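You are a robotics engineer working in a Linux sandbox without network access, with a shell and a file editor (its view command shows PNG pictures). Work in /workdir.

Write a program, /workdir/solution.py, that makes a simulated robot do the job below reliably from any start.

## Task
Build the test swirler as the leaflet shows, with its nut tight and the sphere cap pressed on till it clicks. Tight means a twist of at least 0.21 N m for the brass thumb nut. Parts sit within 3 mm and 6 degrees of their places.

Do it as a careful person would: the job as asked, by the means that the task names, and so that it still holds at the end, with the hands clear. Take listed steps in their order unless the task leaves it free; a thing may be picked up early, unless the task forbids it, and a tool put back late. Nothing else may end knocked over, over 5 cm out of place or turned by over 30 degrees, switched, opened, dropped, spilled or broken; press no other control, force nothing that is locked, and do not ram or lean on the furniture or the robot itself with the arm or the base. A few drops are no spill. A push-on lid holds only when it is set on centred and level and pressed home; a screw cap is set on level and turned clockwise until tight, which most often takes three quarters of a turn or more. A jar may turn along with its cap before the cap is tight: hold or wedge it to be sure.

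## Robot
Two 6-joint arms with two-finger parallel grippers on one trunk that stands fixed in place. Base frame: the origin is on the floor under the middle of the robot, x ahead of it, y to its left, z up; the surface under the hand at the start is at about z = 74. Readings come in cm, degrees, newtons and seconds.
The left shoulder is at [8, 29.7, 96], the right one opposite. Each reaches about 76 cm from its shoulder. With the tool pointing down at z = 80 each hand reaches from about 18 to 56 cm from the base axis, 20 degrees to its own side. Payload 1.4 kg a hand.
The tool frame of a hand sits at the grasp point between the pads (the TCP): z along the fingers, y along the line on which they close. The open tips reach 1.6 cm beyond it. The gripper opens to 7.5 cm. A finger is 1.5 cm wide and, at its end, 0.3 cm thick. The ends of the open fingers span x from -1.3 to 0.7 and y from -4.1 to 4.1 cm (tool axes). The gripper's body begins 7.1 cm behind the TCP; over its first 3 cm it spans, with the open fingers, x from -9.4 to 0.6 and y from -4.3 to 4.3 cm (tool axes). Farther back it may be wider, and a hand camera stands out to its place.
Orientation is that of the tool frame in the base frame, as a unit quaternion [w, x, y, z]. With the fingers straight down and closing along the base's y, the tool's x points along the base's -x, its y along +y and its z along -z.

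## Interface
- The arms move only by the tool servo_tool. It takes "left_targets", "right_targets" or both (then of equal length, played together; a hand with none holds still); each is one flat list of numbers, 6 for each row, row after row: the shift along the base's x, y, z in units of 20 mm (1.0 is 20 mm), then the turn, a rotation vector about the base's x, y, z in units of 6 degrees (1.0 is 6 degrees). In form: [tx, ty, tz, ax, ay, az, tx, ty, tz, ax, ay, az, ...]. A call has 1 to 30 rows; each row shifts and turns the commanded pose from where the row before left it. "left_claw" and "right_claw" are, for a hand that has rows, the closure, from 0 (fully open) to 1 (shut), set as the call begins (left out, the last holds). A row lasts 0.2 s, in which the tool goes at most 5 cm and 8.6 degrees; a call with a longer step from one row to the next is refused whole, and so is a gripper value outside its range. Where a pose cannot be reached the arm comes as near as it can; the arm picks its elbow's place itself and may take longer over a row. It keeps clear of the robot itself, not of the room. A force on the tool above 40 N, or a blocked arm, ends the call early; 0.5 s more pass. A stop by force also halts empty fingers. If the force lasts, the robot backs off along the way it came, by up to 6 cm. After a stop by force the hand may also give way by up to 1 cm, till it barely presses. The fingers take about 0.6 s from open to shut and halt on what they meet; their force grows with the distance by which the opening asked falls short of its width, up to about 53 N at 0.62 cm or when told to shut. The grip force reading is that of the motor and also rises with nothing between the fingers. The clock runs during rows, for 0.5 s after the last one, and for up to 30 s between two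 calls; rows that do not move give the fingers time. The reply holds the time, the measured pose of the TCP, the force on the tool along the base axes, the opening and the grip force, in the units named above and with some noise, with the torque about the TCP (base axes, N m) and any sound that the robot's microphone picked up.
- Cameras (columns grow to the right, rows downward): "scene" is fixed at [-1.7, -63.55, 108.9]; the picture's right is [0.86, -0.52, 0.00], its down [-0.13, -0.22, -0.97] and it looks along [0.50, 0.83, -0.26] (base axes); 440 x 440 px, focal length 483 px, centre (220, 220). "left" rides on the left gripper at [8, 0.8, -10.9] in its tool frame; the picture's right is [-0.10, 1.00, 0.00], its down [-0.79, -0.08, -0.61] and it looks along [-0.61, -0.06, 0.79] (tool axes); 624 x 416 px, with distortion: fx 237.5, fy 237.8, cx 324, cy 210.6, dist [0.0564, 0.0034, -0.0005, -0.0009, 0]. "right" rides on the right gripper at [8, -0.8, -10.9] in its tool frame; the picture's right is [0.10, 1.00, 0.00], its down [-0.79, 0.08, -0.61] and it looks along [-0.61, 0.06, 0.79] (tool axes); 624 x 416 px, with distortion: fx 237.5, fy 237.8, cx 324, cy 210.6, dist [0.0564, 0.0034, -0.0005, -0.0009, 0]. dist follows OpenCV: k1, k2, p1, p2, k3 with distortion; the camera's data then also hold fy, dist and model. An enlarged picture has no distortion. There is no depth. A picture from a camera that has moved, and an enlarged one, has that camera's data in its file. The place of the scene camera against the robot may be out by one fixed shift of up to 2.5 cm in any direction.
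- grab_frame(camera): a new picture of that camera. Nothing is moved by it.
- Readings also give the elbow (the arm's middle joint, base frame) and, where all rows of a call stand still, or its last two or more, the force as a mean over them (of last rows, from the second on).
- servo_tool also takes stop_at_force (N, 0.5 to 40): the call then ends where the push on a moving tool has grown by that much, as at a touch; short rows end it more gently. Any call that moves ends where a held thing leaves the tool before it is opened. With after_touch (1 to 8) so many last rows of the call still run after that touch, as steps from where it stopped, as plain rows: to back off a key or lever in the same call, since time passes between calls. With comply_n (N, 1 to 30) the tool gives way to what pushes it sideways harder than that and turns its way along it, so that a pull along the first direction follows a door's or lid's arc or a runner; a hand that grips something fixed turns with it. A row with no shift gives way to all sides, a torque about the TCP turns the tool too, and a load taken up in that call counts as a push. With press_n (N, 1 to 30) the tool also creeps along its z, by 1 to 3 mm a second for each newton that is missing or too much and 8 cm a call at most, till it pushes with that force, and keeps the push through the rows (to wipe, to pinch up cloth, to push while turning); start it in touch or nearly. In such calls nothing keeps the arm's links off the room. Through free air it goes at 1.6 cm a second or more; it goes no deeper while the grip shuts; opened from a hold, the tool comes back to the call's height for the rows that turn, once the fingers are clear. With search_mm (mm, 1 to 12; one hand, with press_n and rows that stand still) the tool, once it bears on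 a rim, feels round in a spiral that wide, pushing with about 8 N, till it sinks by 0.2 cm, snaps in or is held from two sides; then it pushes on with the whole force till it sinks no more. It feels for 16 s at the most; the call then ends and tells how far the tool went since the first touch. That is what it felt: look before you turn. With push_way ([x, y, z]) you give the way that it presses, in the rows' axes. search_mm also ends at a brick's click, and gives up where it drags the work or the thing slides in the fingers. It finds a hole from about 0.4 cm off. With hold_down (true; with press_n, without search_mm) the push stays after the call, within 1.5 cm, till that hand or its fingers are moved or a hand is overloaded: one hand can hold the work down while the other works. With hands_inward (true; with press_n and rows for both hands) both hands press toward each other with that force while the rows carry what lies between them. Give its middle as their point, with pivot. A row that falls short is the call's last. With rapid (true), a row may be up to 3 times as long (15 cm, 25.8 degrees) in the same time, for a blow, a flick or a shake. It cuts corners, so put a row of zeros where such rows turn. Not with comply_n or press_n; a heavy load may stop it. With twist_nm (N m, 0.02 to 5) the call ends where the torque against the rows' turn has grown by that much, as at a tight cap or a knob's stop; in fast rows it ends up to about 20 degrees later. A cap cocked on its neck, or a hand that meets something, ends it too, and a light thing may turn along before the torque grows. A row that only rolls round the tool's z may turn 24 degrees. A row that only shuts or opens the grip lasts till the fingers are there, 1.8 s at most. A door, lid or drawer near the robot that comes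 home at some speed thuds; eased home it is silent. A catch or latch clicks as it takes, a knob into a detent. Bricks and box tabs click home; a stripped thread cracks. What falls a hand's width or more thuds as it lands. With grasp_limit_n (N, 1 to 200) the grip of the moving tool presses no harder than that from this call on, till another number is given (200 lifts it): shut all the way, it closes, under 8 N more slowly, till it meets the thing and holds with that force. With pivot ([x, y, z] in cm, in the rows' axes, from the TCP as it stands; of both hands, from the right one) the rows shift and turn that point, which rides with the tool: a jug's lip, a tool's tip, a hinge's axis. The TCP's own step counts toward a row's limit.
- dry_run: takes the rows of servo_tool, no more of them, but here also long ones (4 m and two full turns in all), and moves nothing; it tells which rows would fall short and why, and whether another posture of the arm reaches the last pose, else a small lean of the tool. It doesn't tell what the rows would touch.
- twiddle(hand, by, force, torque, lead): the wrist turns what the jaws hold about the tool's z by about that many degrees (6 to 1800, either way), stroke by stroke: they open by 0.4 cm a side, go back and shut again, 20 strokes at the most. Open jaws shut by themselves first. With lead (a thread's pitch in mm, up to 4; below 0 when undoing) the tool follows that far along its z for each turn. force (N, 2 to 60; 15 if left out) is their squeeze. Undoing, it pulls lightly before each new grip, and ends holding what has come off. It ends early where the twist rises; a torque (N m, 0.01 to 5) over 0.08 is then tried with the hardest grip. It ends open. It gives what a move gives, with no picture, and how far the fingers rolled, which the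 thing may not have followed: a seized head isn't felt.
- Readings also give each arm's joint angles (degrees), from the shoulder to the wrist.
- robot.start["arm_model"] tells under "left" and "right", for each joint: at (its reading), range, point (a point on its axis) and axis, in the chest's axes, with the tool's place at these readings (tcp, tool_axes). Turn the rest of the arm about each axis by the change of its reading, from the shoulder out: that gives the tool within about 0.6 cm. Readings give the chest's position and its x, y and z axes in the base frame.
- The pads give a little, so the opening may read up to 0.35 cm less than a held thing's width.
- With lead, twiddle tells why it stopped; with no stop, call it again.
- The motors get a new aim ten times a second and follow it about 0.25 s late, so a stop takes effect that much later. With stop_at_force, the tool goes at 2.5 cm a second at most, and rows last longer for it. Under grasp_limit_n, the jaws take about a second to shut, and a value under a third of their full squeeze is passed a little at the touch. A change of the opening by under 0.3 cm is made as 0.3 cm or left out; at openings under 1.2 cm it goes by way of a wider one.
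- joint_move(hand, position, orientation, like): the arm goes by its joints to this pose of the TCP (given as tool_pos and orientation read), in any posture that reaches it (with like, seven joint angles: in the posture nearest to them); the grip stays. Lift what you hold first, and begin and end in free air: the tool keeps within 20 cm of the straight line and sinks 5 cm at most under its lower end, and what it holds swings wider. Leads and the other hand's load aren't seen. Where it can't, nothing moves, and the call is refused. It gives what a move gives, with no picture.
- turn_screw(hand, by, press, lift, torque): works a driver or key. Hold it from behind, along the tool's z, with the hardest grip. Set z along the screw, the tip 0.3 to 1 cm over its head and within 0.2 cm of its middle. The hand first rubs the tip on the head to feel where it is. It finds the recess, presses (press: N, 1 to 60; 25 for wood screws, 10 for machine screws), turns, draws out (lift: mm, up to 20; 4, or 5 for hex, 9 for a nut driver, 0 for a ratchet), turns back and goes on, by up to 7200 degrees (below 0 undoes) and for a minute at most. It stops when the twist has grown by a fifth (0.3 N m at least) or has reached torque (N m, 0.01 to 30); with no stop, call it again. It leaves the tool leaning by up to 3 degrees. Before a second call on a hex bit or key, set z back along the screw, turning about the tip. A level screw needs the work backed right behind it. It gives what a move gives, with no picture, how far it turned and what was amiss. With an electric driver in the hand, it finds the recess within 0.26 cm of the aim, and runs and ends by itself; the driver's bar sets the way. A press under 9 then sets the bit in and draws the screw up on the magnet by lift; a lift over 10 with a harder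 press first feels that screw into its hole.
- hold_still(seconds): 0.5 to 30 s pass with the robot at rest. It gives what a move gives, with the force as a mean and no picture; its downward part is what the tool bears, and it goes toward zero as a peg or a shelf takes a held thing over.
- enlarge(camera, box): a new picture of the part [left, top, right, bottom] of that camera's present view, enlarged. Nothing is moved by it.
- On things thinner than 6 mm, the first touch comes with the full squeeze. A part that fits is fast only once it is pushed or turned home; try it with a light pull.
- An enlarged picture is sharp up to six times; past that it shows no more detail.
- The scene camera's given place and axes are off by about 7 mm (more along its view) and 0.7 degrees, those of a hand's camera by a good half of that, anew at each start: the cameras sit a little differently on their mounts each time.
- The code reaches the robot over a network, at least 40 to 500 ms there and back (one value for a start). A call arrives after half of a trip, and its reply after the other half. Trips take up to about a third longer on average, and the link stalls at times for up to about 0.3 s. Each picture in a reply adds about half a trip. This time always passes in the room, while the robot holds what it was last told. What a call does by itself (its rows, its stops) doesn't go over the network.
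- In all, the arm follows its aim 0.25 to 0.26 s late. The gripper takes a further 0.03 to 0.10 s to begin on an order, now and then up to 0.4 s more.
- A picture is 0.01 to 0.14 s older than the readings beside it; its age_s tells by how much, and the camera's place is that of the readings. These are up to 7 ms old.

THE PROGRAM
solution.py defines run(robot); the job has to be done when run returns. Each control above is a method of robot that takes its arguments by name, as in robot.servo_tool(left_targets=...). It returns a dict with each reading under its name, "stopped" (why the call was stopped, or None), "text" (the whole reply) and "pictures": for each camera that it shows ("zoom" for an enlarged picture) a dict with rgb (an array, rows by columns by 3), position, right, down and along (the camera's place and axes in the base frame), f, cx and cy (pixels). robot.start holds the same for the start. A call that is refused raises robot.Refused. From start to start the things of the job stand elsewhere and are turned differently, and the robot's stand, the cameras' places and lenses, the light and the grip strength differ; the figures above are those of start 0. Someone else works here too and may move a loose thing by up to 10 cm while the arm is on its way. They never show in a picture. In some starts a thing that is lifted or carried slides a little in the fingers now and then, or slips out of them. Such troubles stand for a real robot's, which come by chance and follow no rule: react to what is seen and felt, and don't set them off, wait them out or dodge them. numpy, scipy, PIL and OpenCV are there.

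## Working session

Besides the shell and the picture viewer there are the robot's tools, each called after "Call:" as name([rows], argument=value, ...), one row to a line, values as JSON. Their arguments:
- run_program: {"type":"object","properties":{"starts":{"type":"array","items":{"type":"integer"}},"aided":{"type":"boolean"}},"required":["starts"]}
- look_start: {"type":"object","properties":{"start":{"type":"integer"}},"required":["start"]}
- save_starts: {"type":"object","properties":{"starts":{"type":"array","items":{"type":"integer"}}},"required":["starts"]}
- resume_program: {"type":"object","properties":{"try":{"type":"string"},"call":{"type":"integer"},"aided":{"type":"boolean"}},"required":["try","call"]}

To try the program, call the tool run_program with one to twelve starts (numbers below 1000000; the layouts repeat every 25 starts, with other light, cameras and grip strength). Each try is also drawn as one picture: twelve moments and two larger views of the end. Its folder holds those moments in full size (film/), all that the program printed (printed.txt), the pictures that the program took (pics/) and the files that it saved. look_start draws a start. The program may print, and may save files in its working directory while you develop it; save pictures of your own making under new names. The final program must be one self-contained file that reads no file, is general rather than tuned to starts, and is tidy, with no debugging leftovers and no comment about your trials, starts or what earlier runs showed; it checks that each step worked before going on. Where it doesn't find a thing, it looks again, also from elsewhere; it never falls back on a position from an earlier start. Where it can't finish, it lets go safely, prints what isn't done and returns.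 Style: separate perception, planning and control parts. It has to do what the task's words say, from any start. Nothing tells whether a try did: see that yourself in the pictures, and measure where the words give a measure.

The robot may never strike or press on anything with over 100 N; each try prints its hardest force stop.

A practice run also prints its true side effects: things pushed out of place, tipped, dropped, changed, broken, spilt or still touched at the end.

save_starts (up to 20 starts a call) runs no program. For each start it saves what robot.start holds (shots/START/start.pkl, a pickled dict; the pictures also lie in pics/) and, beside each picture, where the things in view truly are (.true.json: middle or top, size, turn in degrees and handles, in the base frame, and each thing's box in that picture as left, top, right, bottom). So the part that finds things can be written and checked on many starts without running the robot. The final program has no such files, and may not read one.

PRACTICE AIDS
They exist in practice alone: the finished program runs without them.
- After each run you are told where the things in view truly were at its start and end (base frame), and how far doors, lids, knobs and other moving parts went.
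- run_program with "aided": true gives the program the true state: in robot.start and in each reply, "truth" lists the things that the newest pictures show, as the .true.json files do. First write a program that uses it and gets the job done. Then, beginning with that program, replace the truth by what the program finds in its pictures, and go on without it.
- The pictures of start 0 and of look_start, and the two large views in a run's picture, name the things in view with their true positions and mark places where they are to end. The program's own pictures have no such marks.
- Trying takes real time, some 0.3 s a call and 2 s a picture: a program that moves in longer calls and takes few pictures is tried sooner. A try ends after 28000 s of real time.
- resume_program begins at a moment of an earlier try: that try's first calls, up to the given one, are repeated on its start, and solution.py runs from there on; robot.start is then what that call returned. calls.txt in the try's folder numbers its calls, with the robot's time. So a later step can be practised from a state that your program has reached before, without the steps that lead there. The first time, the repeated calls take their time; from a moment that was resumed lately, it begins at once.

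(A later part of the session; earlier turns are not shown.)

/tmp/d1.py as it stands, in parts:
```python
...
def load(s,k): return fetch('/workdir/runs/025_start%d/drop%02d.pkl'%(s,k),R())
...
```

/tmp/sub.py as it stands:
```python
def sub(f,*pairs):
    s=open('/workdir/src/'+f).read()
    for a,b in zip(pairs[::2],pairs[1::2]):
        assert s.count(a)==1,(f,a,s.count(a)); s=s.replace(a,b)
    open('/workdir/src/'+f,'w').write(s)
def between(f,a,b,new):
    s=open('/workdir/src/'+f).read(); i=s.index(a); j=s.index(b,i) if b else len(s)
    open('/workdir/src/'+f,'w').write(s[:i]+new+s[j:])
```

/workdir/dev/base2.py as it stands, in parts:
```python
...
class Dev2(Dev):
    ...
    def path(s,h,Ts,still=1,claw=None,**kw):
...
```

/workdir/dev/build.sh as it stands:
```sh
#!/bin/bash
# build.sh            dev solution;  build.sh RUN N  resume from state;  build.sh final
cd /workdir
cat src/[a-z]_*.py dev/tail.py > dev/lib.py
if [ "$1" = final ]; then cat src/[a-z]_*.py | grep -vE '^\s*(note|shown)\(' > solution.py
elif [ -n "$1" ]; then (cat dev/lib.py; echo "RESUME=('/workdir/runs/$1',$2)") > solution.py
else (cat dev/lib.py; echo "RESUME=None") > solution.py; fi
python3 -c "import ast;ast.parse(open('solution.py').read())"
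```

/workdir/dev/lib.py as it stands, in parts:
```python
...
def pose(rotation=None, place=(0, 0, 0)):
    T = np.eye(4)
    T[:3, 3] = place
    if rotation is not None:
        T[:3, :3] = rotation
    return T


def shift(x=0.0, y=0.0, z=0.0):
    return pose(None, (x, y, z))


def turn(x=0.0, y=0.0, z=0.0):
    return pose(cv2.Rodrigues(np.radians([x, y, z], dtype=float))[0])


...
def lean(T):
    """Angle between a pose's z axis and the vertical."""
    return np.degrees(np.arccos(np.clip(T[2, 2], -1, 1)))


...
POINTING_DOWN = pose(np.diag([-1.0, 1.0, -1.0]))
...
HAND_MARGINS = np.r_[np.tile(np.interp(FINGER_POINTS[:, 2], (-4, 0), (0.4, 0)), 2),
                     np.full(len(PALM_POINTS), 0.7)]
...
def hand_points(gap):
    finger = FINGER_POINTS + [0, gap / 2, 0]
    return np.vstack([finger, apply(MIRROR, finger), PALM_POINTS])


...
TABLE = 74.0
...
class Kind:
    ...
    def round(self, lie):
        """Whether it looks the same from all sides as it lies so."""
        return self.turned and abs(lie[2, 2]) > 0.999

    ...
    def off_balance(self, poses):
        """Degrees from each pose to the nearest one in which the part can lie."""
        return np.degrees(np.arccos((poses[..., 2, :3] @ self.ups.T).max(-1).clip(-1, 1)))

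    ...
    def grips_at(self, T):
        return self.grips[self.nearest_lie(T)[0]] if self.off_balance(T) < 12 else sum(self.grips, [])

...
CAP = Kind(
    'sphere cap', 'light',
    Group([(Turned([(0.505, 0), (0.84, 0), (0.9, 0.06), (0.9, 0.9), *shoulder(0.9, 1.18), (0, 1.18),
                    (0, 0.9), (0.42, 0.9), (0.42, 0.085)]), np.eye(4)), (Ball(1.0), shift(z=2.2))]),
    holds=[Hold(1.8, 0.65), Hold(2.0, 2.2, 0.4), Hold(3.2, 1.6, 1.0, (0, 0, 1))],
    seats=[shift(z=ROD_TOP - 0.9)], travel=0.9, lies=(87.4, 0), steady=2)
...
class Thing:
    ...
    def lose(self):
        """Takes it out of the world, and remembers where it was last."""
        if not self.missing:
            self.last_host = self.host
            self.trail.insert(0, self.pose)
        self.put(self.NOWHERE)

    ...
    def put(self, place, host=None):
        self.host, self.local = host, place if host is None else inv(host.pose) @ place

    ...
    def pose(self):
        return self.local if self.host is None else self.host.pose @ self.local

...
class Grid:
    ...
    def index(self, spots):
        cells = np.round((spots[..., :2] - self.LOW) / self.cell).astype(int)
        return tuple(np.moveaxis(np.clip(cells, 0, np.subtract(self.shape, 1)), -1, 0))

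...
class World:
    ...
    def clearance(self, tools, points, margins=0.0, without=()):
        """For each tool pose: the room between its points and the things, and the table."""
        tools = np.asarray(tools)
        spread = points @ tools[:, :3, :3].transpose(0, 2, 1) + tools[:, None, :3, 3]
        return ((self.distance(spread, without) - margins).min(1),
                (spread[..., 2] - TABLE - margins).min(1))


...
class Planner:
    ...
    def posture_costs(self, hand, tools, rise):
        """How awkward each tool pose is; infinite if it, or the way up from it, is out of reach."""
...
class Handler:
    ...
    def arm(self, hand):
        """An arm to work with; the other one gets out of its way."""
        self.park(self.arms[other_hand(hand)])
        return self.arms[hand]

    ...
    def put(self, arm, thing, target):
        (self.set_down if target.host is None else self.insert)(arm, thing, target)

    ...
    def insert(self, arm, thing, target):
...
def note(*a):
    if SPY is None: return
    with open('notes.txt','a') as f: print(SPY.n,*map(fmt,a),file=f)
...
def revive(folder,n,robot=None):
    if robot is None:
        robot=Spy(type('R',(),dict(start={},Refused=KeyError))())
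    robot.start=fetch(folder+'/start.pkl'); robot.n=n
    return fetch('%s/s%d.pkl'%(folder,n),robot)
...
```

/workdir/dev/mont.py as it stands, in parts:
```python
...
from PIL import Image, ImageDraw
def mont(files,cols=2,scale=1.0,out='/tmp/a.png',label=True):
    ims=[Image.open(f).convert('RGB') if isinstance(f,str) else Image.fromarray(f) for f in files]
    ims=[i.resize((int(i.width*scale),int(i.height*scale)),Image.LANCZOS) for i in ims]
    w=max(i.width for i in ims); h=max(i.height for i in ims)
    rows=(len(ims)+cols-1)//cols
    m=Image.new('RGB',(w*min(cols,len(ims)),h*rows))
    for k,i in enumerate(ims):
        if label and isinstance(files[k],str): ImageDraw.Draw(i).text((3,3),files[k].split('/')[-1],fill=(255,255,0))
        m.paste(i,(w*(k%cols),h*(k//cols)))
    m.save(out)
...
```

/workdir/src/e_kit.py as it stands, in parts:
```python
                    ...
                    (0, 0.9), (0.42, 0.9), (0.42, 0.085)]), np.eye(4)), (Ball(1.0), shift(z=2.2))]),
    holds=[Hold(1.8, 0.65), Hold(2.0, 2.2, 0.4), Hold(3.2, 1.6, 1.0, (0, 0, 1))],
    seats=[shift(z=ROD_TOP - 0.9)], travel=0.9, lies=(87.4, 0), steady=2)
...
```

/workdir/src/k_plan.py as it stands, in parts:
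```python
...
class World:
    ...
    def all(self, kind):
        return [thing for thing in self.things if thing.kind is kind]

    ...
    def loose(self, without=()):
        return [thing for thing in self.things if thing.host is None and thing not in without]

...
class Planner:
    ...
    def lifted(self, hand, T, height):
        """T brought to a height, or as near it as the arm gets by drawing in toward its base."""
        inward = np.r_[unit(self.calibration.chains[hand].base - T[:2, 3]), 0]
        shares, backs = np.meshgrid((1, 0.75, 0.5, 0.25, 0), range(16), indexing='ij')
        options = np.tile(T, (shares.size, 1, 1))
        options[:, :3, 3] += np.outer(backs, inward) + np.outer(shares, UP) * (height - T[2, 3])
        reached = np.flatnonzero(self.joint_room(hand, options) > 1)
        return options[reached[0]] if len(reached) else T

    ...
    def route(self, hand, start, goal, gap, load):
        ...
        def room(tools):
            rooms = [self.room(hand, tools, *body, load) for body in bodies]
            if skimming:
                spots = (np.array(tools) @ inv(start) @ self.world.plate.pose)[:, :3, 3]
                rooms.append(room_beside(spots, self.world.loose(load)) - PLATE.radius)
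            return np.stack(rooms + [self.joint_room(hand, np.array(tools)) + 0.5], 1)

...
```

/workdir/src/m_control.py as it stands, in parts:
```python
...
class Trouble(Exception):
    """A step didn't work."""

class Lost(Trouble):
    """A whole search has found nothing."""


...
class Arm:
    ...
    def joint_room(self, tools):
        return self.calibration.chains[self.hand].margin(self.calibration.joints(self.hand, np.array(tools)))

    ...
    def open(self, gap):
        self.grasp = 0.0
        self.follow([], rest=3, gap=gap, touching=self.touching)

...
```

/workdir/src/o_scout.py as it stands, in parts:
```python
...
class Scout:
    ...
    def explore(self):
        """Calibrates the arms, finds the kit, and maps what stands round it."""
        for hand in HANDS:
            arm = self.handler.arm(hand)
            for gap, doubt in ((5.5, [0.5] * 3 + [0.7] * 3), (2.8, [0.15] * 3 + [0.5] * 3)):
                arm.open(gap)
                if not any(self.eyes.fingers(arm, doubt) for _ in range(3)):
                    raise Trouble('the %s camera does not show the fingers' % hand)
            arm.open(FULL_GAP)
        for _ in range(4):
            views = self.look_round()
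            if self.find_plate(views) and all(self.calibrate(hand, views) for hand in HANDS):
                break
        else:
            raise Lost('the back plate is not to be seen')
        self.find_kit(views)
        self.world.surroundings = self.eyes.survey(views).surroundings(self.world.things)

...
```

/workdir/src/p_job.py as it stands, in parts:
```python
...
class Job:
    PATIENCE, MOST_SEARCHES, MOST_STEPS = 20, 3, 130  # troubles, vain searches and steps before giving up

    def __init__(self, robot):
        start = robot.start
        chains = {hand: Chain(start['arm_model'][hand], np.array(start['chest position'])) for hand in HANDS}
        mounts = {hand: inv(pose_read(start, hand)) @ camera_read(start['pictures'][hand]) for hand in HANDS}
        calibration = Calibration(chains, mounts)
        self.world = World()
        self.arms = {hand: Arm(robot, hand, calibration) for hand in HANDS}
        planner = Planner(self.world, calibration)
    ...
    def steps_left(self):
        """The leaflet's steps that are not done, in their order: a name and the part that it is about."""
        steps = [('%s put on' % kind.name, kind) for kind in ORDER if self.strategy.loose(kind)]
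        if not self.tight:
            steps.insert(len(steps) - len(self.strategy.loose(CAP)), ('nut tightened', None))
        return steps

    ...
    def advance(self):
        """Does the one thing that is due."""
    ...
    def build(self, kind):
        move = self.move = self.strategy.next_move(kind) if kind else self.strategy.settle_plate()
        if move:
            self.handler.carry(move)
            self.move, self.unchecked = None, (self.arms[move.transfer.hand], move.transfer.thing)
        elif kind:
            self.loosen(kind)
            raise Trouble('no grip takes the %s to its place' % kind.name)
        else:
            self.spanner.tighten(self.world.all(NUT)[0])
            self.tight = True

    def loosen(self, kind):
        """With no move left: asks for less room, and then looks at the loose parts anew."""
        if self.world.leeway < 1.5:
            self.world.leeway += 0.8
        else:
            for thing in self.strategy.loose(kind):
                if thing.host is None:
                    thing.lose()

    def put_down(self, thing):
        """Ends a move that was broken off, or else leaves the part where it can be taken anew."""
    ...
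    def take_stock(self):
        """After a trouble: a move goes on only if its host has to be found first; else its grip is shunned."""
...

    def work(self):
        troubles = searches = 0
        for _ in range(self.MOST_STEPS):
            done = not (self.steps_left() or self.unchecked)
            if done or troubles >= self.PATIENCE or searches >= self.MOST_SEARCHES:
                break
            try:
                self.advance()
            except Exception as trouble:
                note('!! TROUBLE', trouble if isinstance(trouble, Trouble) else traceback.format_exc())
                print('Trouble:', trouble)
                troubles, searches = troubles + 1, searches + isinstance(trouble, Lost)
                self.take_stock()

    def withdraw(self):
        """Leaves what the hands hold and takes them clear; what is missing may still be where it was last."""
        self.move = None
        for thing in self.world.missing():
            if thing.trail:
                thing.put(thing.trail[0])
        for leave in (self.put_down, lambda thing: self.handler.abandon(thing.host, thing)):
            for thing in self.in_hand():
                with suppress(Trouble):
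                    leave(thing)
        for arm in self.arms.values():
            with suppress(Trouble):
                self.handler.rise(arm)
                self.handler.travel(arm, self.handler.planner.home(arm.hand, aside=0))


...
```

```bash
cd /workdir; grep -h "## end" runs/03[134]_*/notes.txt | awk '{print int($4)}' | sort -n | tr '\n' ' '; cat > /tmp/e.py <<'E'
import sys; sys.path.insert(0,'/tmp')
from sub import *
sub('k_plan.py',
'''        reached = np.flatnonzero(self.joint_room(hand, options) > 1)
''','''        reached = np.flatnonzero(self.joint_room(hand, options) > self.JOINT_ROOM + 1)
''',
'''[self.joint_room(hand, np.array(tools)) + 0.5], 1)''','''[0.35 + 0.3 * self.joint_room(hand, np.array(tools))], 1)''')
sub('m_control.py','''class Lost(Trouble):
    """A whole search has found nothing."""''','''class Impasse(Trouble):
    """A whole search has found no part, or no way on."""''')
s=open('/workdir/src/o_scout.py').read(); open('/workdir/src/o_scout.py','w').write(s.replace('raise Lost(','raise Impasse('))
sub('p_job.py',
'''    PATIENCE, MOST_SEARCHES, MOST_STEPS = 20, 3, 130  # troubles, vain searches and steps before giving up
''','''    MOST_TROUBLES, MOST_IMPASSES, MOST_STEPS, MOST_SECONDS = 20, 3, 130, 4200  # before giving up
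''',
'''            self.loosen(kind)
            raise Trouble('no grip takes the %s to its place' % kind.name)
''','''            self.loosen(kind)
''',
'''            self.world.leeway += 0.8
        else:
            for thing in self.strategy.loose(kind):
                if thing.host is None:
                    thing.lose()
''','''            self.world.leeway += 0.8
            return
        for thing in self.strategy.loose(kind):
            if thing.host is None:
                thing.lose()
        raise Impasse('no grip takes the %s to its place' % kind.name)
''')
between('p_job.py','    def work(self):','    def withdraw(',
'''    def work(self):
        troubles = impasses = 0
        for _ in range(self.MOST_STEPS):
            late = max(arm.reply['clock'] for arm in self.arms.values()) > self.MOST_SECONDS
            done = not (self.steps_left() or self.unchecked)
            if done or late or troubles >= self.MOST_TROUBLES or impasses >= self.MOST_IMPASSES:
                break
            try:
                self.advance()
            except Exception as trouble:
                note('!! TROUBLE', trouble if isinstance(trouble, Trouble) else traceback.format_exc())
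                print('Trouble:', trouble)
                troubles, impasses = troubles + 1, impasses + isinstance(trouble, Impasse)
                self.take_stock()

''')
E
python3 /tmp/e.py; dev/build.sh; cat > /tmp/c.py <<'E'
import sys; sys.path.insert(0,'dev')
from plan import *
for x,y,a in eval(sys.argv[1]):
    j=revive('runs/035_start12',664); P,W=j.handler.planner,j.world; cap=W.all(CAP)[0]
    if x: cap.put(shift(x,y,TABLE)@turn(z=a)@CAP.lies[0])
    print(x,y,a,j.arms['left'].reply['clock'],j.arms['left'].robot.start['clock'],build(j),flush=True)
E
(timeout 280 python3 /tmp/c.py "[(0,0,0),(64,-8,65),(60,22,130)]" > /tmp/p1.txt 2>&1 &); timeout 280 python3 dev/plan.py runs/035_start{14,13,159} ; sleep 1; cat /tmp/p1.txt
```

```text
1409 1564 1616 1638 1678 1697 1713 1714 1766 1779 1787 1840 1876 1892 1907 1929 1932 1941 1953 2035 2080 2127 2130 2492 2697 3221 4486 6321 9748 runs/035_start14 20 colL0.0 w2.2 0/0>(33,-7 L0) | plaL1.2 w0.8 15/15>(39,4 L0) | hubL1.9 w2.0 35/35>P | vanL1.9 w3.6 0/0>P | plaL1.0 w0.8 0/0>(39,4 L0) | vanL1.6 w3.6 15/15>R | shrR1.8 w5.2 25/25>P | pluL0.6 w2.2 0/0>P | colL0.6 w2.2 0/0>P | nutR0.8 w3.0 0/0>P | capR3.0 w2.0 48/39>(33,-5 L0) | capL0.9 w2.0 0/0>P
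runs/035_start13 21 nutL0.0 w3.0 0/0>(31,8 L0) | plaL1.6 w0.8 25/25>(44,13 L0) | hubL1.9 w2.0 35/35>P | vanL1.8 w3.6 0/0>P | vanL0.1 w3.6 0/0>R | plaL1.0 w0.8 0/0>(44,13 L0) | shrL1.8 w5.2 42/42>P | pluL0.5 w2.2 0/0>P | colL0.7 w2.2 0/0>P | nutL0.3 w3.0 0/0>P | capL0.3 w1.8 0/0>(31,13 L87) 13s | capL2.4 w2.0 35/52>(38,1 L0) | capL0.8 w2.0 0/0>P
runs/035_start159 24 hubL0.2 w2.0 0/0>(36,-2 L0) | pluL0.3 w2.2 0/0>(34,-11 L0) | plaL2.0 w0.8 48/48>(43,11 L0) | hubL1.5 w2.0 25/25>P | vanL1.1 w3.6 25/25>R | vanL1.1 w3.6 25/25>R | plaL1.1 w0.8 0/0>(43,11 L0) | vanL1.5 w3.6 35/35>R | shrR2.1 w5.2 35/35>P | pluL0.7 w2.2 0/0>P | colL0.9 w2.2 0/0>P | nutL1.5 w3.0 35/35>P | capR1.3 w1.8 0/0>(35,-8 L87) 21s | capL2.5 w2.0 35/52>(35,0 L0) | capL0.7 w2.0 0/0>P
```

```bash
sleep 100; cat /tmp/p1.txt; pgrep -f /tmp/c.py
```

```text
0 0 0 1446.2 0.0 ['NO MOVE sphere cap']
64 -8 65 1446.2 0.0 ['capR2.9 w3.2 48/3>(32,-15 L87) 15s', 'capL2.4 w2.0 48/39>(35,4 L0)', 'capL0.8 w2.0 0/0>P']
20508
20511
```

```bash
cd /workdir; cat > /tmp/d.py <<'E'
import sys; sys.path.insert(0,'dev')
from plan import *
j=revive('runs/035_start12',664); P,W=j.handler.planner,j.world; cap=W.all(CAP)[0]
for g in CAP.grips_at(cap.pose):
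    tools=cap.pose@CAP.symmetries@g.pose; c=P.posture_costs('right',tools,3.5)
    if g.width>3 or np.isfinite(c).any():
        ok=np.flatnonzero(np.isfinite(c))
        if not len(ok): continue
        th,tb=W.clearance(tools[ok],hand_points(g.width+.8),HAND_MARGINS,[cap])
        if g.width>3: print(g.width,round(lean(CAP.lies[0]@g.pose@POINTING_DOWN)),c[ok],th,tb)
print(cap.pose,CAP.lies[0],CAP.off_balance(cap.pose))
S=W.surroundings
im=np.dstack([S.table*120,S.heights*7,S.heights*0]).astype(np.uint8); im[S.GRID.index(cap.middle)]=255
im=cv2.resize(im[::-1,::-1],None,fx=3,fy=3,interpolation=cv2.INTER_NEAREST); cv2.imwrite('/tmp/a.png',im)
E
python3 /tmp/d.py; cat /tmp/p1.txt
```

```text
[[  0.     1.     0.01  63.24]
 [ -0.05   0.01  -1.   -10.27]
 [ -1.     0.     0.05  74.9 ]
 [  0.     0.     0.     1.  ]] [[ 0.05  0.    1.   -1.6 ]
 [ 0.    1.    0.    0.  ]
 [-1.    0.    0.05  0.9 ]
 [ 0.    0.    0.    1.  ]] 0.0
0 0 0 1446.2 0.0 ['NO MOVE sphere cap']
64 -8 65 1446.2 0.0 ['capR2.9 w3.2 48/3>(32,-15 L87) 15s', 'capL2.4 w2.0 48/39>(35,4 L0)', 'capL0.8 w2.0 0/0>P']
```

View /tmp/a.png

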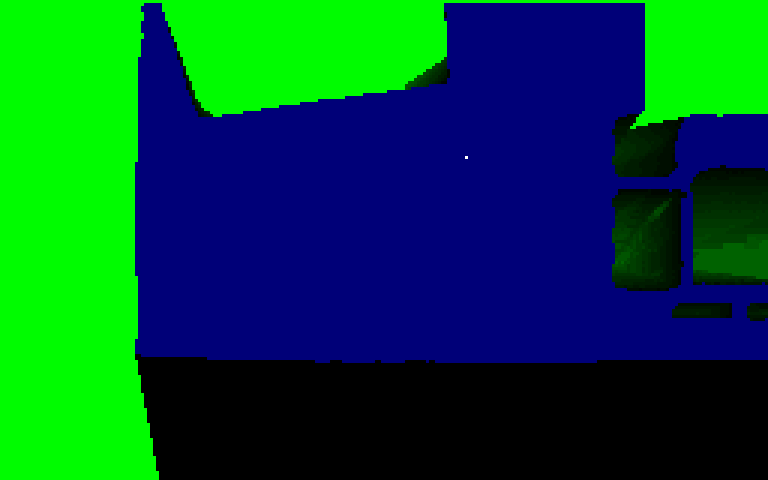

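```bash
cd /workdir; pkill -f /tmp/c.py; sed -i 's/Hold(3.2, 1.6, 1.0, (0, 0, 1))/Hold(3.26, 1.6, 1.0, (0, 0, 1))/' src/e_kit.py; dev/build.sh; cat > /tmp/d.py <<'E'
import sys; sys.path.insert(0,'dev')
from plan import *
j=revive('runs/035_start12',664); P,W=j.handler.planner,j.world
print([(g.width,round(float(g.cost),2),round(lean(CAP.lies[0]@g.pose@POINTING_DOWN))) for g in CAP.grips[0] if g.width>3],[len(g) for g in CAP.grips])
base=P.calibration.chains['right'].base
def can(kind,T):
    for g in kind.grips_at(T):
        tools=T@kind.symmetries@g.pose; tools=tools[np.isfinite(P.posture_costs('right',tools,3.5))]
        if len(tools):
            h=hand_points(g.width+.8)
            if ((tools[:,2]@np.c_[h,np.ones(len(h))].T)-HAND_MARGINS).min(1).max()>TABLE+.08: return True
    return False
def most(kind,lie):
    for r in range(72,40,-1):
        if can(kind,shift(base[0]+r,base[1],TABLE)@lie): return r
print('cap',[(a,most(CAP,turn(z=a)@CAP.lies[0])) for a in range(0,360,15)])
E
(timeout 280 python3 /tmp/c.py "[(0,0,0)]" > /tmp/p1.txt 2>&1 &); python3 /tmp/d.py;  timeout 100 python3 /tmp/c.py "[(60,22,130)]"; cat /tmp/p1.txt
```

```text
[(3.26, 1.0, 0), (3.26, 1.0, 15), (3.26, 1.0, 15), (3.26, 1.01, 25), (3.26, 1.0, 25), (3.26, 1.06, 35), (3.26, 1.04, 35), (3.26, 1.08, 42), (3.26, 1.08, 48), (3.26, 1.0, 0), (3.26, 1.0, 15), (3.26, 1.0, 15), (3.26, 1.01, 25), (3.26, 1.0, 25), (3.26, 1.06, 35), (3.26, 1.04, 35), (3.26, 1.08, 42), (3.26, 1.08, 48)] [51, 10]
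cap [(0, 69), (15, 68), (30, 66), (45, 63), (60, 66), (75, 67), (90, 68), (105, 67), (120, 66), (135, 63), (150, 66), (165, 68), (180, 68), (195, 68), (210, 66), (225, 63), (240, 66), (255, 67), (270, 68), (285, 67), (300, 66), (315, 63), (330, 66), (345, 68)]
0 0 0 1446.2 0.0 ['capR2.7 w3.3 33/3>(35,4 L87) 24s', 'capL2.4 w2.0 35/52>(37,-4 L0)', 'capL0.7 w2.0 0/0>P']
```

```bash
cd /workdir; pkill -f /tmp/c.py; cp -r src bak/src_036; dev/build.sh; tail -1 solution.py
```

```text
RESUME=None
```

Call:
run_program(starts=[37,15,16,17,18,19])

```text
start 37: the program ran to its end; ended at 1689 s after 774 calls; force stops 0; side effects: none; picture: runs/036_start37/film.png
truly, at the start (base frame, cm): swirler back plate middle [60.1, 5.9, 80.8], turned 175.0 degrees; swirler vane middle [46.6, 36.5, 76.5], turned -114.0 degrees; swirler vane middle [43.7, 30.4, 76.5], turned -114.0 degrees; swirler vane middle [50.0, 35.0, 76.5], turned -114.0 degrees; swirler vane middle [47.2, 28.8, 76.5], turned -114.0 degrees; swirler vane middle [53.5, 33.4, 76.5], turned -114.0 degrees; swirler vane middle [50.7, 27.2, 76.5], turned -114.0 degrees; swirler vane middle [56.9, 31.8, 76.5], turned -114.0 degrees; swirler vane middle [54.1, 25.6, 76.5], turned -114.0 degrees; swirler vane middle [60.4, 30.3, 76.5], turned -114.0 degrees; swirler hub middle [36.2, 30.1, 76.7], turned -75.0 degrees; swirler shroud middle [37.6, -25.9, 76.0], turned 95.0 degrees; neck plug middle [47.8, -2.5, 75.1], turned 93.0 degrees; clamp collar middle [35.7, -2.0, 74.4], turned -87.0 degrees; brass thumb nut middle [45.8, -9.7, 74.7], turned 45.0 degrees; sphere cap middle [62.9, -11.5, 75.0], turned 91.0 degrees
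truly, at the end (base frame, cm): swirler back plate middle [43.9, 13.4, 80.8], turned -60.0 degrees; swirler vane middle [46.3, 9.4, 76.5], turned 150.0 degrees; swirler vane middle [40.3, 10.4, 76.5], turned 70.0 degrees; swirler vane middle [43.1, 8.8, 76.5], turned 110.0 degrees; swirler vane middle [39.2, 13.5, 76.5], turned -150.0 degrees; swirler shroud middle [44.0, 13.4, 80.0], turned 129.0 degrees; neck plug middle [44.0, 13.5, 82.5], turned 97.0 degrees; clamp collar middle [43.9, 13.5, 84.0], turned 17.0 degrees; brass thumb nut middle [43.9, 13.4, 85.2], turned -121.0 degrees; sphere cap middle [43.9, 13.4, 88.2], turned -103.0 degrees; door lever middle [8.9, 47.2, 102.1], turned to -0.0 degrees (shut 0.0, open 40.0); rest button middle [44.1, -38.5, 76.3], turned -90.0 degrees; locating dowel middle [44.1, -43.5, 77.2], turned -90.0 degrees; short sphere post middle [49.3, -38.5, 77.7], turned -90.0 degrees; strap clamp middle [37.8, -50.7, 74.5], turned -90.0 degrees; rest button middle [49.3, -43.5, 76.3], turned -90.0 degrees
truly, parts that move: door lever turns from 0 (shut) to 40 (open) degrees: -0 at the start, -0 to -0 on the way, -0 at the end
Trouble: a part has slipped out of the left hand
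Trouble: a part has slipped out of the left hand
The swirler is built.

start 15: the program ran to its end; ended at 1329 s after 626 calls; force stops 0; side effects: none; picture: runs/036_start15/film.png
truly, at the start (base frame, cm): swirler back plate middle [59.4, 10.0, 80.8], turned -38.0 degrees; swirler vane middle [41.1, 39.6, 76.5], turned -94.0 degrees; swirler vane middle [40.7, 32.8, 76.5], turned -94.0 degrees; swirler vane middle [44.9, 39.3, 76.5], turned -94.0 degrees; swirler vane middle [44.5, 32.5, 76.5], turned -94.0 degrees; swirler vane middle [48.7, 39.1, 76.5], turned -94.0 degrees; swirler vane middle [48.3, 32.3, 76.5], turned -94.0 degrees; swirler vane middle [52.5, 38.8, 76.5], turned -94.0 degrees; swirler vane middle [52.1, 32.1, 76.5], turned -94.0 degrees; swirler vane middle [56.3, 38.6, 76.5], turned -94.0 degrees; swirler hub middle [36.7, 21.1, 76.7], turned -26.0 degrees; swirler shroud middle [54.6, -10.3, 76.0], turned -167.0 degrees; neck plug middle [64.8, 27.9, 75.1], turned 21.0 degrees; clamp collar middle [36.3, -13.8, 74.4], turned 112.0 degrees; brass thumb nut middle [46.0, 2.0, 74.7], turned 151.0 degrees; sphere cap middle [34.9, 7.4, 75.0], turned -87.0 degrees
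truly, at the end (base frame, cm): swirler back plate middle [46.3, 18.8, 80.8], turned -46.0 degrees; swirler vane middle [41.8, 17.7, 76.5], turned 44.0 degrees; swirler vane middle [50.2, 21.4, 76.5], turned -115.0 degrees; swirler vane middle [44.4, 23.1, 76.5], turned -36.0 degrees; swirler vane middle [47.6, 23.3, 76.5], turned -76.0 degrees; swirler vane middle [43.6, 15.0, 76.5], turned 84.0 degrees; swirler vane middle [49.6, 15.4, 76.5], turned 164.0 degrees; swirler vane middle [46.7, 14.1, 76.5], turned 124.0 degrees; swirler vane middle [42.1, 20.8, 76.5], turned 4.0 degrees; swirler hub middle [46.3, 18.8, 78.1], turned 55.0 degrees; swirler shroud middle [46.3, 18.7, 80.0], turned 180.0 degrees; neck plug middle [46.4, 18.7, 82.5], turned -6.0 degrees; clamp collar middle [46.4, 18.8, 84.0], turned 125.0 degrees; brass thumb nut middle [46.3, 18.8, 85.2], turned 20.0 degrees; sphere cap middle [46.3, 18.8, 88.2], turned -20.0 degrees; rest button middle [44.1, -33.5, 76.3], turned -90.0 degrees
Trouble: the back plate is not where it was
The swirler is built.

start 16: the program ran to its end; ended at 1937 s after 772 calls; force stops 0; side effects: none; picture: runs/036_start16/film.png
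truly, at the start (base frame, cm): swirler back plate middle [58.5, 8.2, 80.8], turned -59.0 degrees; swirler vane middle [47.5, 31.8, 76.5], turned -89.0 degrees; swirler vane middle [47.6, 25.0, 76.5], turned -89.0 degrees; swirler vane middle [51.3, 31.8, 76.5], turned -89.0 degrees; swirler vane middle [51.4, 25.0, 76.5], turned -89.0 degrees; swirler vane middle [55.1, 31.9, 76.5], turned -89.0 degrees; swirler vane middle [55.2, 25.1, 76.5], turned -89.0 degrees; swirler vane middle [58.9, 31.9, 76.5], turned -89.0 degrees; swirler vane middle [59.0, 25.1, 76.5], turned -89.0 degrees; swirler vane middle [62.7, 31.9, 76.5], turned -89.0 degrees; swirler hub middle [71.4, 26.7, 76.7], turned -35.0 degrees; swirler shroud middle [57.5, -15.4, 76.0], turned 113.0 degrees; neck plug middle [40.9, 9.8, 75.1], turned 174.0 degrees; clamp collar middle [39.7, -10.9, 74.4], turned 128.0 degrees; brass thumb nut middle [43.3, 3.4, 74.7], turned 15.0 degrees; sphere cap middle [43.3, -6.3, 75.0], turned -14.0 degrees
truly, at the end (base frame, cm): swirler back plate middle [44.3, 13.1, 80.8], turned 43.0 degrees; swirler vane middle [41.8, 17.1, 76.5], turned -27.0 degrees; swirler vane middle [39.8, 14.5, 76.5], turned 13.0 degrees; swirler vane middle [44.9, 17.8, 76.5], turned 113.0 degrees; swirler vane middle [42.2, 8.9, 76.5], turned 93.0 degrees; swirler vane middle [40.0, 11.3, 76.5], turned 53.0 degrees; swirler vane middle [45.4, 8.5, 76.5], turned 133.0 degrees; swirler shroud middle [44.4, 13.1, 80.0], turned 145.0 degrees; neck plug middle [44.3, 13.2, 82.5], turned 70.0 degrees; clamp collar middle [44.4, 13.1, 84.0], turned 122.0 degrees; brass thumb nut middle [44.3, 13.1, 85.2], turned -14.0 degrees; sphere cap middle [44.3, 13.1, 88.2], turned 145.0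 degrees; rest button middle [49.1, -33.5, 76.3], turned -90.0 degrees; locating dowel middle [49.1, -38.5, 77.2], turned -90.0 degrees; strap clamp middle [42.8, -45.7, 74.5], turned -90.0 degrees; short sphere post middle [54.3, -33.5, 77.7], turned -90.0 degrees
Trouble: a part has slipped out of the left hand
The swirler is built.

start 17: the program ran to its end; ended at 1284 s after 628 calls; force stops 0; side effects: none; picture: runs/036_start17/film.png
truly, at the start (base frame, cm): swirler back plate middle [54.1, 12.2, 80.8], turned 153.0 degrees; swirler vane middle [41.5, 39.1, 76.5], turned -73.0 degrees; swirler vane middle [43.5, 32.6, 76.5], turned -73.0 degrees; swirler vane middle [45.2, 40.2, 76.5], turned -73.0 degrees; swirler vane middle [47.1, 33.7, 76.5], turned -73.0 degrees; swirler vane middle [48.8, 41.3, 76.5], turned -73.0 degrees; swirler vane middle [50.7, 34.8, 76.5], turned -73.0 degrees; swirler vane middle [52.4, 42.4, 76.5], turned -73.0 degrees; swirler vane middle [54.4, 35.9, 76.5], turned -73.0 degrees; swirler vane middle [56.1, 43.5, 76.5], turned -73.0 degrees; swirler hub middle [38.9, 14.3, 76.7], turned -3.0 degrees; swirler shroud middle [49.5, -10.3, 76.0], turned -16.0 degrees; neck plug middle [30.4, 19.1, 75.1], turned 128.0 degrees; clamp collar middle [40.0, 21.4, 74.4], turned 99.0 degrees; brass thumb nut middle [37.0, 6.9, 74.7], turned 76.0 degrees; sphere cap middle [30.8, -10.8, 75.0], turned -80.0 degrees
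truly, at the end (base frame, cm): swirler back plate middle [47.2, 20.8, 80.8], turned 153.0 degrees; swirler vane middle [43.0, 22.9, 76.5], turned 2.0 degrees; swirler vane middle [47.4, 16.1, 76.5], turned -58.0 degrees; swirler vane middle [44.3, 17.0, 76.5], turned -98.0 degrees; swirler vane middle [42.6, 19.8, 76.5], turned -138.0 degrees; swirler vane middle [45.4, 25.1, 76.5], turned -37.0 degrees; swirler vane middle [50.4, 17.3, 76.5], turned -17.0 degrees; swirler hub middle [47.2, 20.8, 78.1], turned 168.0 degrees; swirler shroud middle [47.2, 20.8, 80.0], turned 17.0 degrees; neck plug middle [47.2, 20.8, 82.5], turned -121.0 degrees; clamp collar middle [47.2, 20.8, 84.0], turned -171.0 degrees; brass thumb nut middle [47.2, 20.8, 85.2], turned 33.0 degrees; sphere cap middle [47.2, 20.8, 88.2], turned 51.0 degrees; rest button middle [39.1, -28.5, 76.3], turned -90.0 degrees; locating dowel middle [39.1, -33.5, 77.2], turned -90.0 degrees; strap clamp middle [32.8, -40.7, 74.5], turned -90.0 degrees
Trouble: a pose is out of reach of the left arm
The swirler is built.

start 18: the program ran to its end; ended at 1462 s after 631 calls; force stops 0; side effects: none; picture: runs/036_start18/film.png
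truly, at the start (base frame, cm): swirler back plate middle [56.5, 10.6, 80.8], turned 79.0 degrees; swirler vane middle [36.0, 34.4, 76.5], turned -83.0 degrees; swirler vane middle [36.8, 27.6, 76.5], turned -83.0 degrees; swirler vane middle [39.8, 34.8, 76.5], turned -83.0 degrees; swirler vane middle [40.5, 28.1, 76.5], turned -83.0 degrees; swirler vane middle [43.5, 35.3, 76.5], turned -83.0 degrees; swirler vane middle [44.3, 28.5, 76.5], turned -83.0 degrees; swirler vane middle [47.3, 35.7, 76.5], turned -83.0 degrees; swirler vane middle [48.1, 28.9, 76.5], turned -83.0 degrees; swirler vane middle [51.1, 36.1, 76.5], turned -83.0 degrees; swirler hub middle [58.8, 24.1, 76.7], turned 75.0 degrees; swirler shroud middle [50.8, -16.1, 76.0], turned 130.0 degrees; neck plug middle [30.5, -9.0, 75.1], turned 176.0 degrees; clamp collar middle [30.2, 3.9, 74.4], turned -111.0 degrees; brass thumb nut middle [40.0, 14.7, 74.7], turned 68.0 degrees; sphere cap middle [40.8, 6.4, 75.0], turned -77.0 degrees
truly, at the end (base frame, cm): swirler back plate middle [43.9, 15.9, 80.8], turned -114.0 degrees; swirler vane middle [39.3, 17.0, 76.5], turned -163.0 degrees; swirler vane middle [47.8, 13.3, 76.5], turned 176.0 degrees; swirler vane middle [42.0, 11.6, 76.5], turned 96.0 degrees; swirler vane middle [39.7, 13.9, 76.5], turned -123.0 degrees; swirler vane middle [45.2, 11.4, 76.5], turned 136.0 degrees; swirler shroud middle [44.0, 15.9, 80.0], turned 130.0 degrees; neck plug middle [43.9, 15.9, 82.5], turned -125.0 degrees; clamp collar middle [43.9, 15.9, 84.0], turned 151.0 degrees; brass thumb nut middle [43.9, 15.9, 85.2], turned -113.0 degrees; sphere cap middle [43.9, 15.9, 88.2], turned -3.0 degrees; rest button middle [39.1, -33.5, 76.3], turned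 -90.0 degrees; locating dowel middle [39.1, -38.5, 77.2], turned -90.0 degrees; short sphere post middle [44.3, -33.5, 77.7], turned -90.0 degrees; strap clamp middle [32.8, -45.7, 74.5], turned -90.0 degrees; rest button middle [44.3, -38.5, 76.3], turned -90.0 degrees
Trouble: the nut is not where it was
The swirler is built.

start 19: the program ran to its end; ended at 1587 s after 640 calls; force stops 0; side effects: none; picture: runs/036_start19/film.png
truly, at the start (base frame, cm): swirler back plate middle [45.7, 13.1, 80.8], turned 0.0 degrees; swirler vane middle [36.1, 35.4, 76.5], turned -96.0 degrees; swirler vane middle [35.4, 28.7, 76.5], turned -96.0 degrees; swirler vane middle [39.8, 35.0, 76.5], turned -96.0 degrees; swirler vane middle [39.1, 28.3, 76.5], turned -96.0 degrees; swirler vane middle [43.6, 34.7, 76.5], turned -96.0 degrees; swirler vane middle [42.9, 27.9, 76.5], turned -96.0 degrees; swirler vane middle [47.4, 34.3, 76.5], turned -96.0 degrees; swirler vane middle [46.7, 27.5, 76.5], turned -96.0 degrees; swirler vane middle [51.2, 33.9, 76.5], turned -96.0 degrees; swirler hub middle [25.1, 35.3, 76.7], turned -33.0 degrees; swirler shroud middle [41.8, -16.9, 76.0], turned 24.0 degrees; neck plug middle [31.5, 6.5, 75.1], turned -102.0 degrees; clamp collar middle [23.7, 5.2, 74.4], turned 131.0 degrees; brass thumb nut middle [24.3, -17.2, 74.7], turned 136.0 degrees; sphere cap middle [32.2, 20.2, 75.0], turned 174.0 degrees
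truly, at the end (base frame, cm): swirler back plate middle [45.8, 13.1, 80.8], turned 120.0 degrees; swirler vane middle [41.4, 11.4, 76.5], turned 50.0 degrees; swirler vane middle [41.4, 14.7, 76.5], turned 10.0 degrees; swirler vane middle [43.5, 17.1, 76.5], turned -30.0 degrees; swirler vane middle [49.4, 10.1, 76.5], turned 170.0 degrees; swirler vane middle [43.5, 9.0, 76.5], turned 90.0 degrees; swirler vane middle [50.5, 13.0, 76.5], turned -150.0 degrees; swirler vane middle [46.7, 17.7, 76.5], turned -70.0 degrees; swirler vane middle [46.6, 8.5, 76.5], turned 130.0 degrees; swirler hub middle [45.8, 13.1, 78.1], turned -64.0 degrees; swirler shroud middle [45.9, 13.1, 80.0], turned 69.0 degrees; neck plug middle [45.9, 13.1, 82.5], turned -73.0 degrees; clamp collar middle [45.9, 13.0, 84.0], turned 80.0 degrees; brass thumb nut middle [45.8, 13.1, 85.2], turned -155.0 degrees; sphere cap middle [45.8, 13.1, 88.2], turned -104.0 degrees; rest button middle [29.1, -33.5, 76.3], turned -90.0 degrees
Trouble: the shroud is in the way of the neck plug
The swirler is built.
```

```bash
cd /workdir; for s in 37 16 17 19 15; do echo "--- $s"; grep -E "==|STOP|TROUBLE|HEARD|inspected|checked|closer|shut|lifted|home" runs/036_start$s/notes.txt | grep -B4 -A3 -E "TROUBLE" | cut -c1-170; done; grep -h screwed runs/03[56]_*/notes.txt | cut -c1-100
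```

```text
--- 37
475 home [0.02 -0.00 -0.01 -0.27 -0.02 0.01] [-0.2, 0.9, 2.4]
478 == nut [45.93 -10.04 74.75] left cost 1.06 w 2.95 lean 25.00 25.00 to back plate
485 shut nut 2.92 2.95 [0.05 -0.04 -0.02] [0.02 -0.06 -0.14 -0.00 0.03 -0.29]
486 lifted [-0.37 0.34 2.37 0.97 0.96 -0.03] [-0.3, -0.9, -0.4]
487 !! TROUBLE a part has slipped out of the left hand
503 * inspected nut [49.69 -0.05 75.50] 10 -> 0.85 [54.70 2.54 74.68] 178.28
515 * inspected nut [54.70 2.54 75.50] 3 -> 0.91 [54.54 2.59 74.97] 179.08
515 == nut [54.54 2.59 74.75] left cost 2.58 w 2.95 lean 48.00 132.00 to [35.25 0.00 75.58 0.00 96.00 0.00]
--
707 lifted [-0.16 0.16 2.95 0.89 0.42 -0.02] [-0.6, 0.8, -0.4]
713 == sphere cap [33.13 -3.34 75.60] left cost 0.78 w 2.00 lean 0.00 0.00 to back plate
720 shut sphere cap 1.80 2.00 [-0.01 -0.03 0.05] [-0.02 -0.01 -0.10 -0.36 -0.08 0.32]
721 lifted [-0.13 0.23 2.94 0.65 0.59 -0.01] [0.2, 1.0, 0.1]
722 !! TROUBLE a part has slipped out of the left hand
738 * inspected sphere cap [38.34 -1.62 75.50] 10 -> 0.74 [36.48 -2.13 75.65] 0.35
750 * inspected sphere cap [36.48 -2.13 75.65] 3 -> 0.92 [36.49 -2.17 75.76] 0.31
750 == sphere cap [36.49 -2.17 75.60] left cost 0.80 w 2.00 lean 0.00 0.00 to back plate
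--- 16
543 lifted [-0.12 0.16 2.84 0.12 0.31 -0.01] [0.8, -0.1, -0.3]
551 home [-0.02 -0.13 0.00 -0.09 0.15 0.04] [1.4, -0.5, 4.0]
554 == nut [43.70 3.02 74.75] left cost 0.83 w 2.95 lean 0.00 0.00 to back plate
561 shut nut 2.90 2.95 [0.02 0.12 -0.08] [0.03 0.17 -0.26 0.32 0.08 -0.19]
562 !! TROUBLE a part has slipped out of the left hand
579 * inspected nut [43.49 3.38 75.50] 10 -> 0.71 [42.89 3.72 74.92] 0.80
591 * inspected nut [42.89 3.72 75.50] 3 -> 0.75 [42.78 3.90 74.89] 0.28
591 == nut [42.78 3.90 74.75] left cost 0.96 w 2.95 lean 0.00 0.00 to back plate
--- 17
257 lifted [-0.22 0.08 2.88 0.07 0.82 0.02] [0.7, 0.0, -0.2]
268 == vane [55.19 34.84 76.44] left cost 1.29 w 0.50 lean 0.00 0.00 to back plate
277 shut vane 0.41 0.50 [0.07 -0.00 -0.19] [0.04 -0.03 -0.14 -0.14 -0.08 -0.12]
279 lifted [-0.13 0.03 3.21 0.02 0.57 0.01] [-0.1, 0.2, 0.1]
282 !! TROUBLE a pose is out of reach of the left arm
293 == vane [44.23 31.66 76.44] left cost 1.83 w 3.60 lean 0.00 0.00 to back plate
300 shut vane 3.47 3.60 [-0.04 -0.01 -0.09] [-0.02 0.01 -0.11 -0.22 0.13 0.18]
302 lifted [-0.15 -0.03 3.03 -0.09 0.79 -0.10] [0.7, -0.2, -1.1]
--- 19
352 shut neck plug 2.05 2.20 [-0.02 -0.00 -0.03] [-0.06 -0.00 -0.03 0.05 0.11 0.07]
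353 lifted [-0.14 0.20 2.92 0.32 0.48 -0.00] [-0.5, -0.6, -1.5]
363 home [-0.02 -0.04 0.58 -0.19 -0.50 0.14] [0.4, -0.2, 4.3]
371 home [-0.07 -0.01 0.55 0.07 -0.33 -0.05] [0.5, -1.0, 4.3]
372 !! TROUBLE the shroud is in the way of the neck plug
378 == shroud [45.55 12.59 80.00] left cost 1.35 w 5.20 lean 25.00 25.00 to back plate
385 shut shroud 5.11 5.20 [-0.00 -0.05 0.11] [0.05 -0.02 0.03 -0.17 -0.10 0.05]
387 lifted [-0.32 0.09 10.33 0.54 0.90 -0.20] [-1.8, 0.1, -2.9]
--- 15
103 lifted [-1.40 0.64 0.72 1.52 3.91 0.03] [-0.3, 0.0, -15.2]
110 == hub [36.52 21.28 76.70] left cost 1.35 w 2.00 lean 25.00 25.00 to back plate
117 shut hub 1.90 2.00 [-0.03 -0.03 -0.13] [-0.03 -0.04 -0.12 -0.10 0.26 0.02]
118 lifted [-0.04 -0.02 2.87 -0.13 0.09 0.02] [0.8, 0.1, -0.7]
124 !! TROUBLE the back plate is not where it was
137 home [-0.12 -0.13 0.05 -0.14 0.53 -0.17] [-1.3, 0.9, 2.4]
140 == back plate [50.37 19.16 80.78] left cost 0.91 w 0.80 lean 0.00 0.00 to [46.00 19.00 74.00 0.00 0.00 0.00]
147 shut back plate 0.72 0.80 [0.07 -0.00 0.07] [-0.01 0.01 0.04 0.07 -0.03 -0.00]
664 screwed 2328 [0.00 0.06 0.12 0.17 0.24 0.30 0.30 0.34]
615 screwed 2316 [0.03 0.08 0.08 0.11 0.20 0.25 0.29 0.34]
619 screwed 2316 [-0.01 -0.02 0.00 0.11 0.18 0.23 0.29 0.35]
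590 screwed 2304 [0.01 -0.02 -0.01 0.04 0.14 0.23 0.27 0.33]
800 screwed 2232 [-0.01 0.00 0.03 0.02 0.01 0.04 0.21 0.41]
617 screwed 2328 [0.00 0.07 0.12 0.16 0.21 0.27 0.32 0.34]
585 screwed 2340 [0.05 0.11 0.21 0.26 0.29 0.32 0.30 0.33]
733 screwed 2340 [0.08 0.13 0.20 0.26 0.26 0.26 0.30 0.35]
592 screwed 2328 [0.05 0.06 0.12 0.21 0.27 0.30 0.31 0.37]
580 screwed 2360 [0.21 0.25 0.27 0.30 0.32 0.28 0.29 0.38]
588 screwed 2316 [0.03 0.05 0.08 0.14 0.19 0.24 0.32 0.40]
682 screwed 2316 [0.03 0.01 0.04 0.13 0.17 0.19 0.26 0.32]
```

```bash
cd /workdir; sed -n '/^279 /,/^293 /p' runs/036_start17/notes.txt | cut -c1-170; python3 - <<'E'
import sys; sys.path.insert(0,'dev')
from lib import *
log=pickle.load(open('runs/036_start17/log.pkl','rb'))
for n,name,kw,r in log[278:284]:
    print(n,name,r.get('left_tool_pos'),r.get('left_joint angles'))
E
dev/build.sh final; python3 -m pyflakes solution.py 2>&1 | head; wc solution.py; awk 'length>120' solution.py | head; grep -nE "note|shown|traceback|start [0-9]|TODO|debug" solution.py
```

```text
279 lifted [-0.13 0.03 3.21 0.02 0.57 0.01] [-0.1, 0.2, 0.1]
279   peering 0.45 [0.00 0.00 0.00]
279   route -0.02 14
281   fit back plate 0.59 2004 [0.08 0.14 -0.01 -0.05 0.22 0.00]
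282   options 0.17 0.48 [0.25 -0.00 0.33 -0.00 -3.36 -0.00]
282   fit held vane 0.48 19 [-0.02 0.01 -0.41 -1.07 -3.19 -0.04]
282 !! TROUBLE a pose is out of reach of the left arm
283 ## clock 574.50 cpu 121.33 vane put on
283   peering 0.45 [0.00 0.00 0.00]
283   route -0.28 16
285   fit rack 0.64 866 [-0.03 -0.09 -0.04 0.18 0.53 -0.06]
286   options 0.49 0.49 [0.00 -0.00 -0.00 0.00 0.25 -0.00]
286   fit held vane 0.49 19 [-0.00 0.00 -0.00 0.24 0.07 0.00]
289 mouth [-0.00 -0.02 -0.06 0.07 0.21 -0.19]
290 in [0.07 0.00 0.33 0.09 0.05 -0.10] [1.3, 0.2, 2.6]
290 letting go [0.07 -0.01 0.03 0.03 0.51 -0.10]
292 ## clock 589.60 cpu 122.87 vane put on
293   fit rack 0.70 450 [0.01 -0.16 -0.06 0.36 0.22 0.07]
279 servo_tool [54.55, 35.74, 81.45] [-1.0, 62.8, 0.0, 47.4, 72.1, 91.9, -77.5]
280 servo_tool [50.89, 17.1, 82.91] [17.3, 67.1, 0.0, 35.4, 78.6, 92.6, -3.2]
281 enlarge None None
282 enlarge None None
283 servo_tool [45.19, 18.87, 92.91] [17.3, 44.5, 0.0, 54.7, 82.0, 92.6, -3.3]
284 servo_tool [43.61, 32.55, 83.24] [4.5, 34.3, 0.0, 95.4, 52.5, 94.5, -71.7]
python3.13: No module named pyflakes
  2884  16642 144826 solution.py
```

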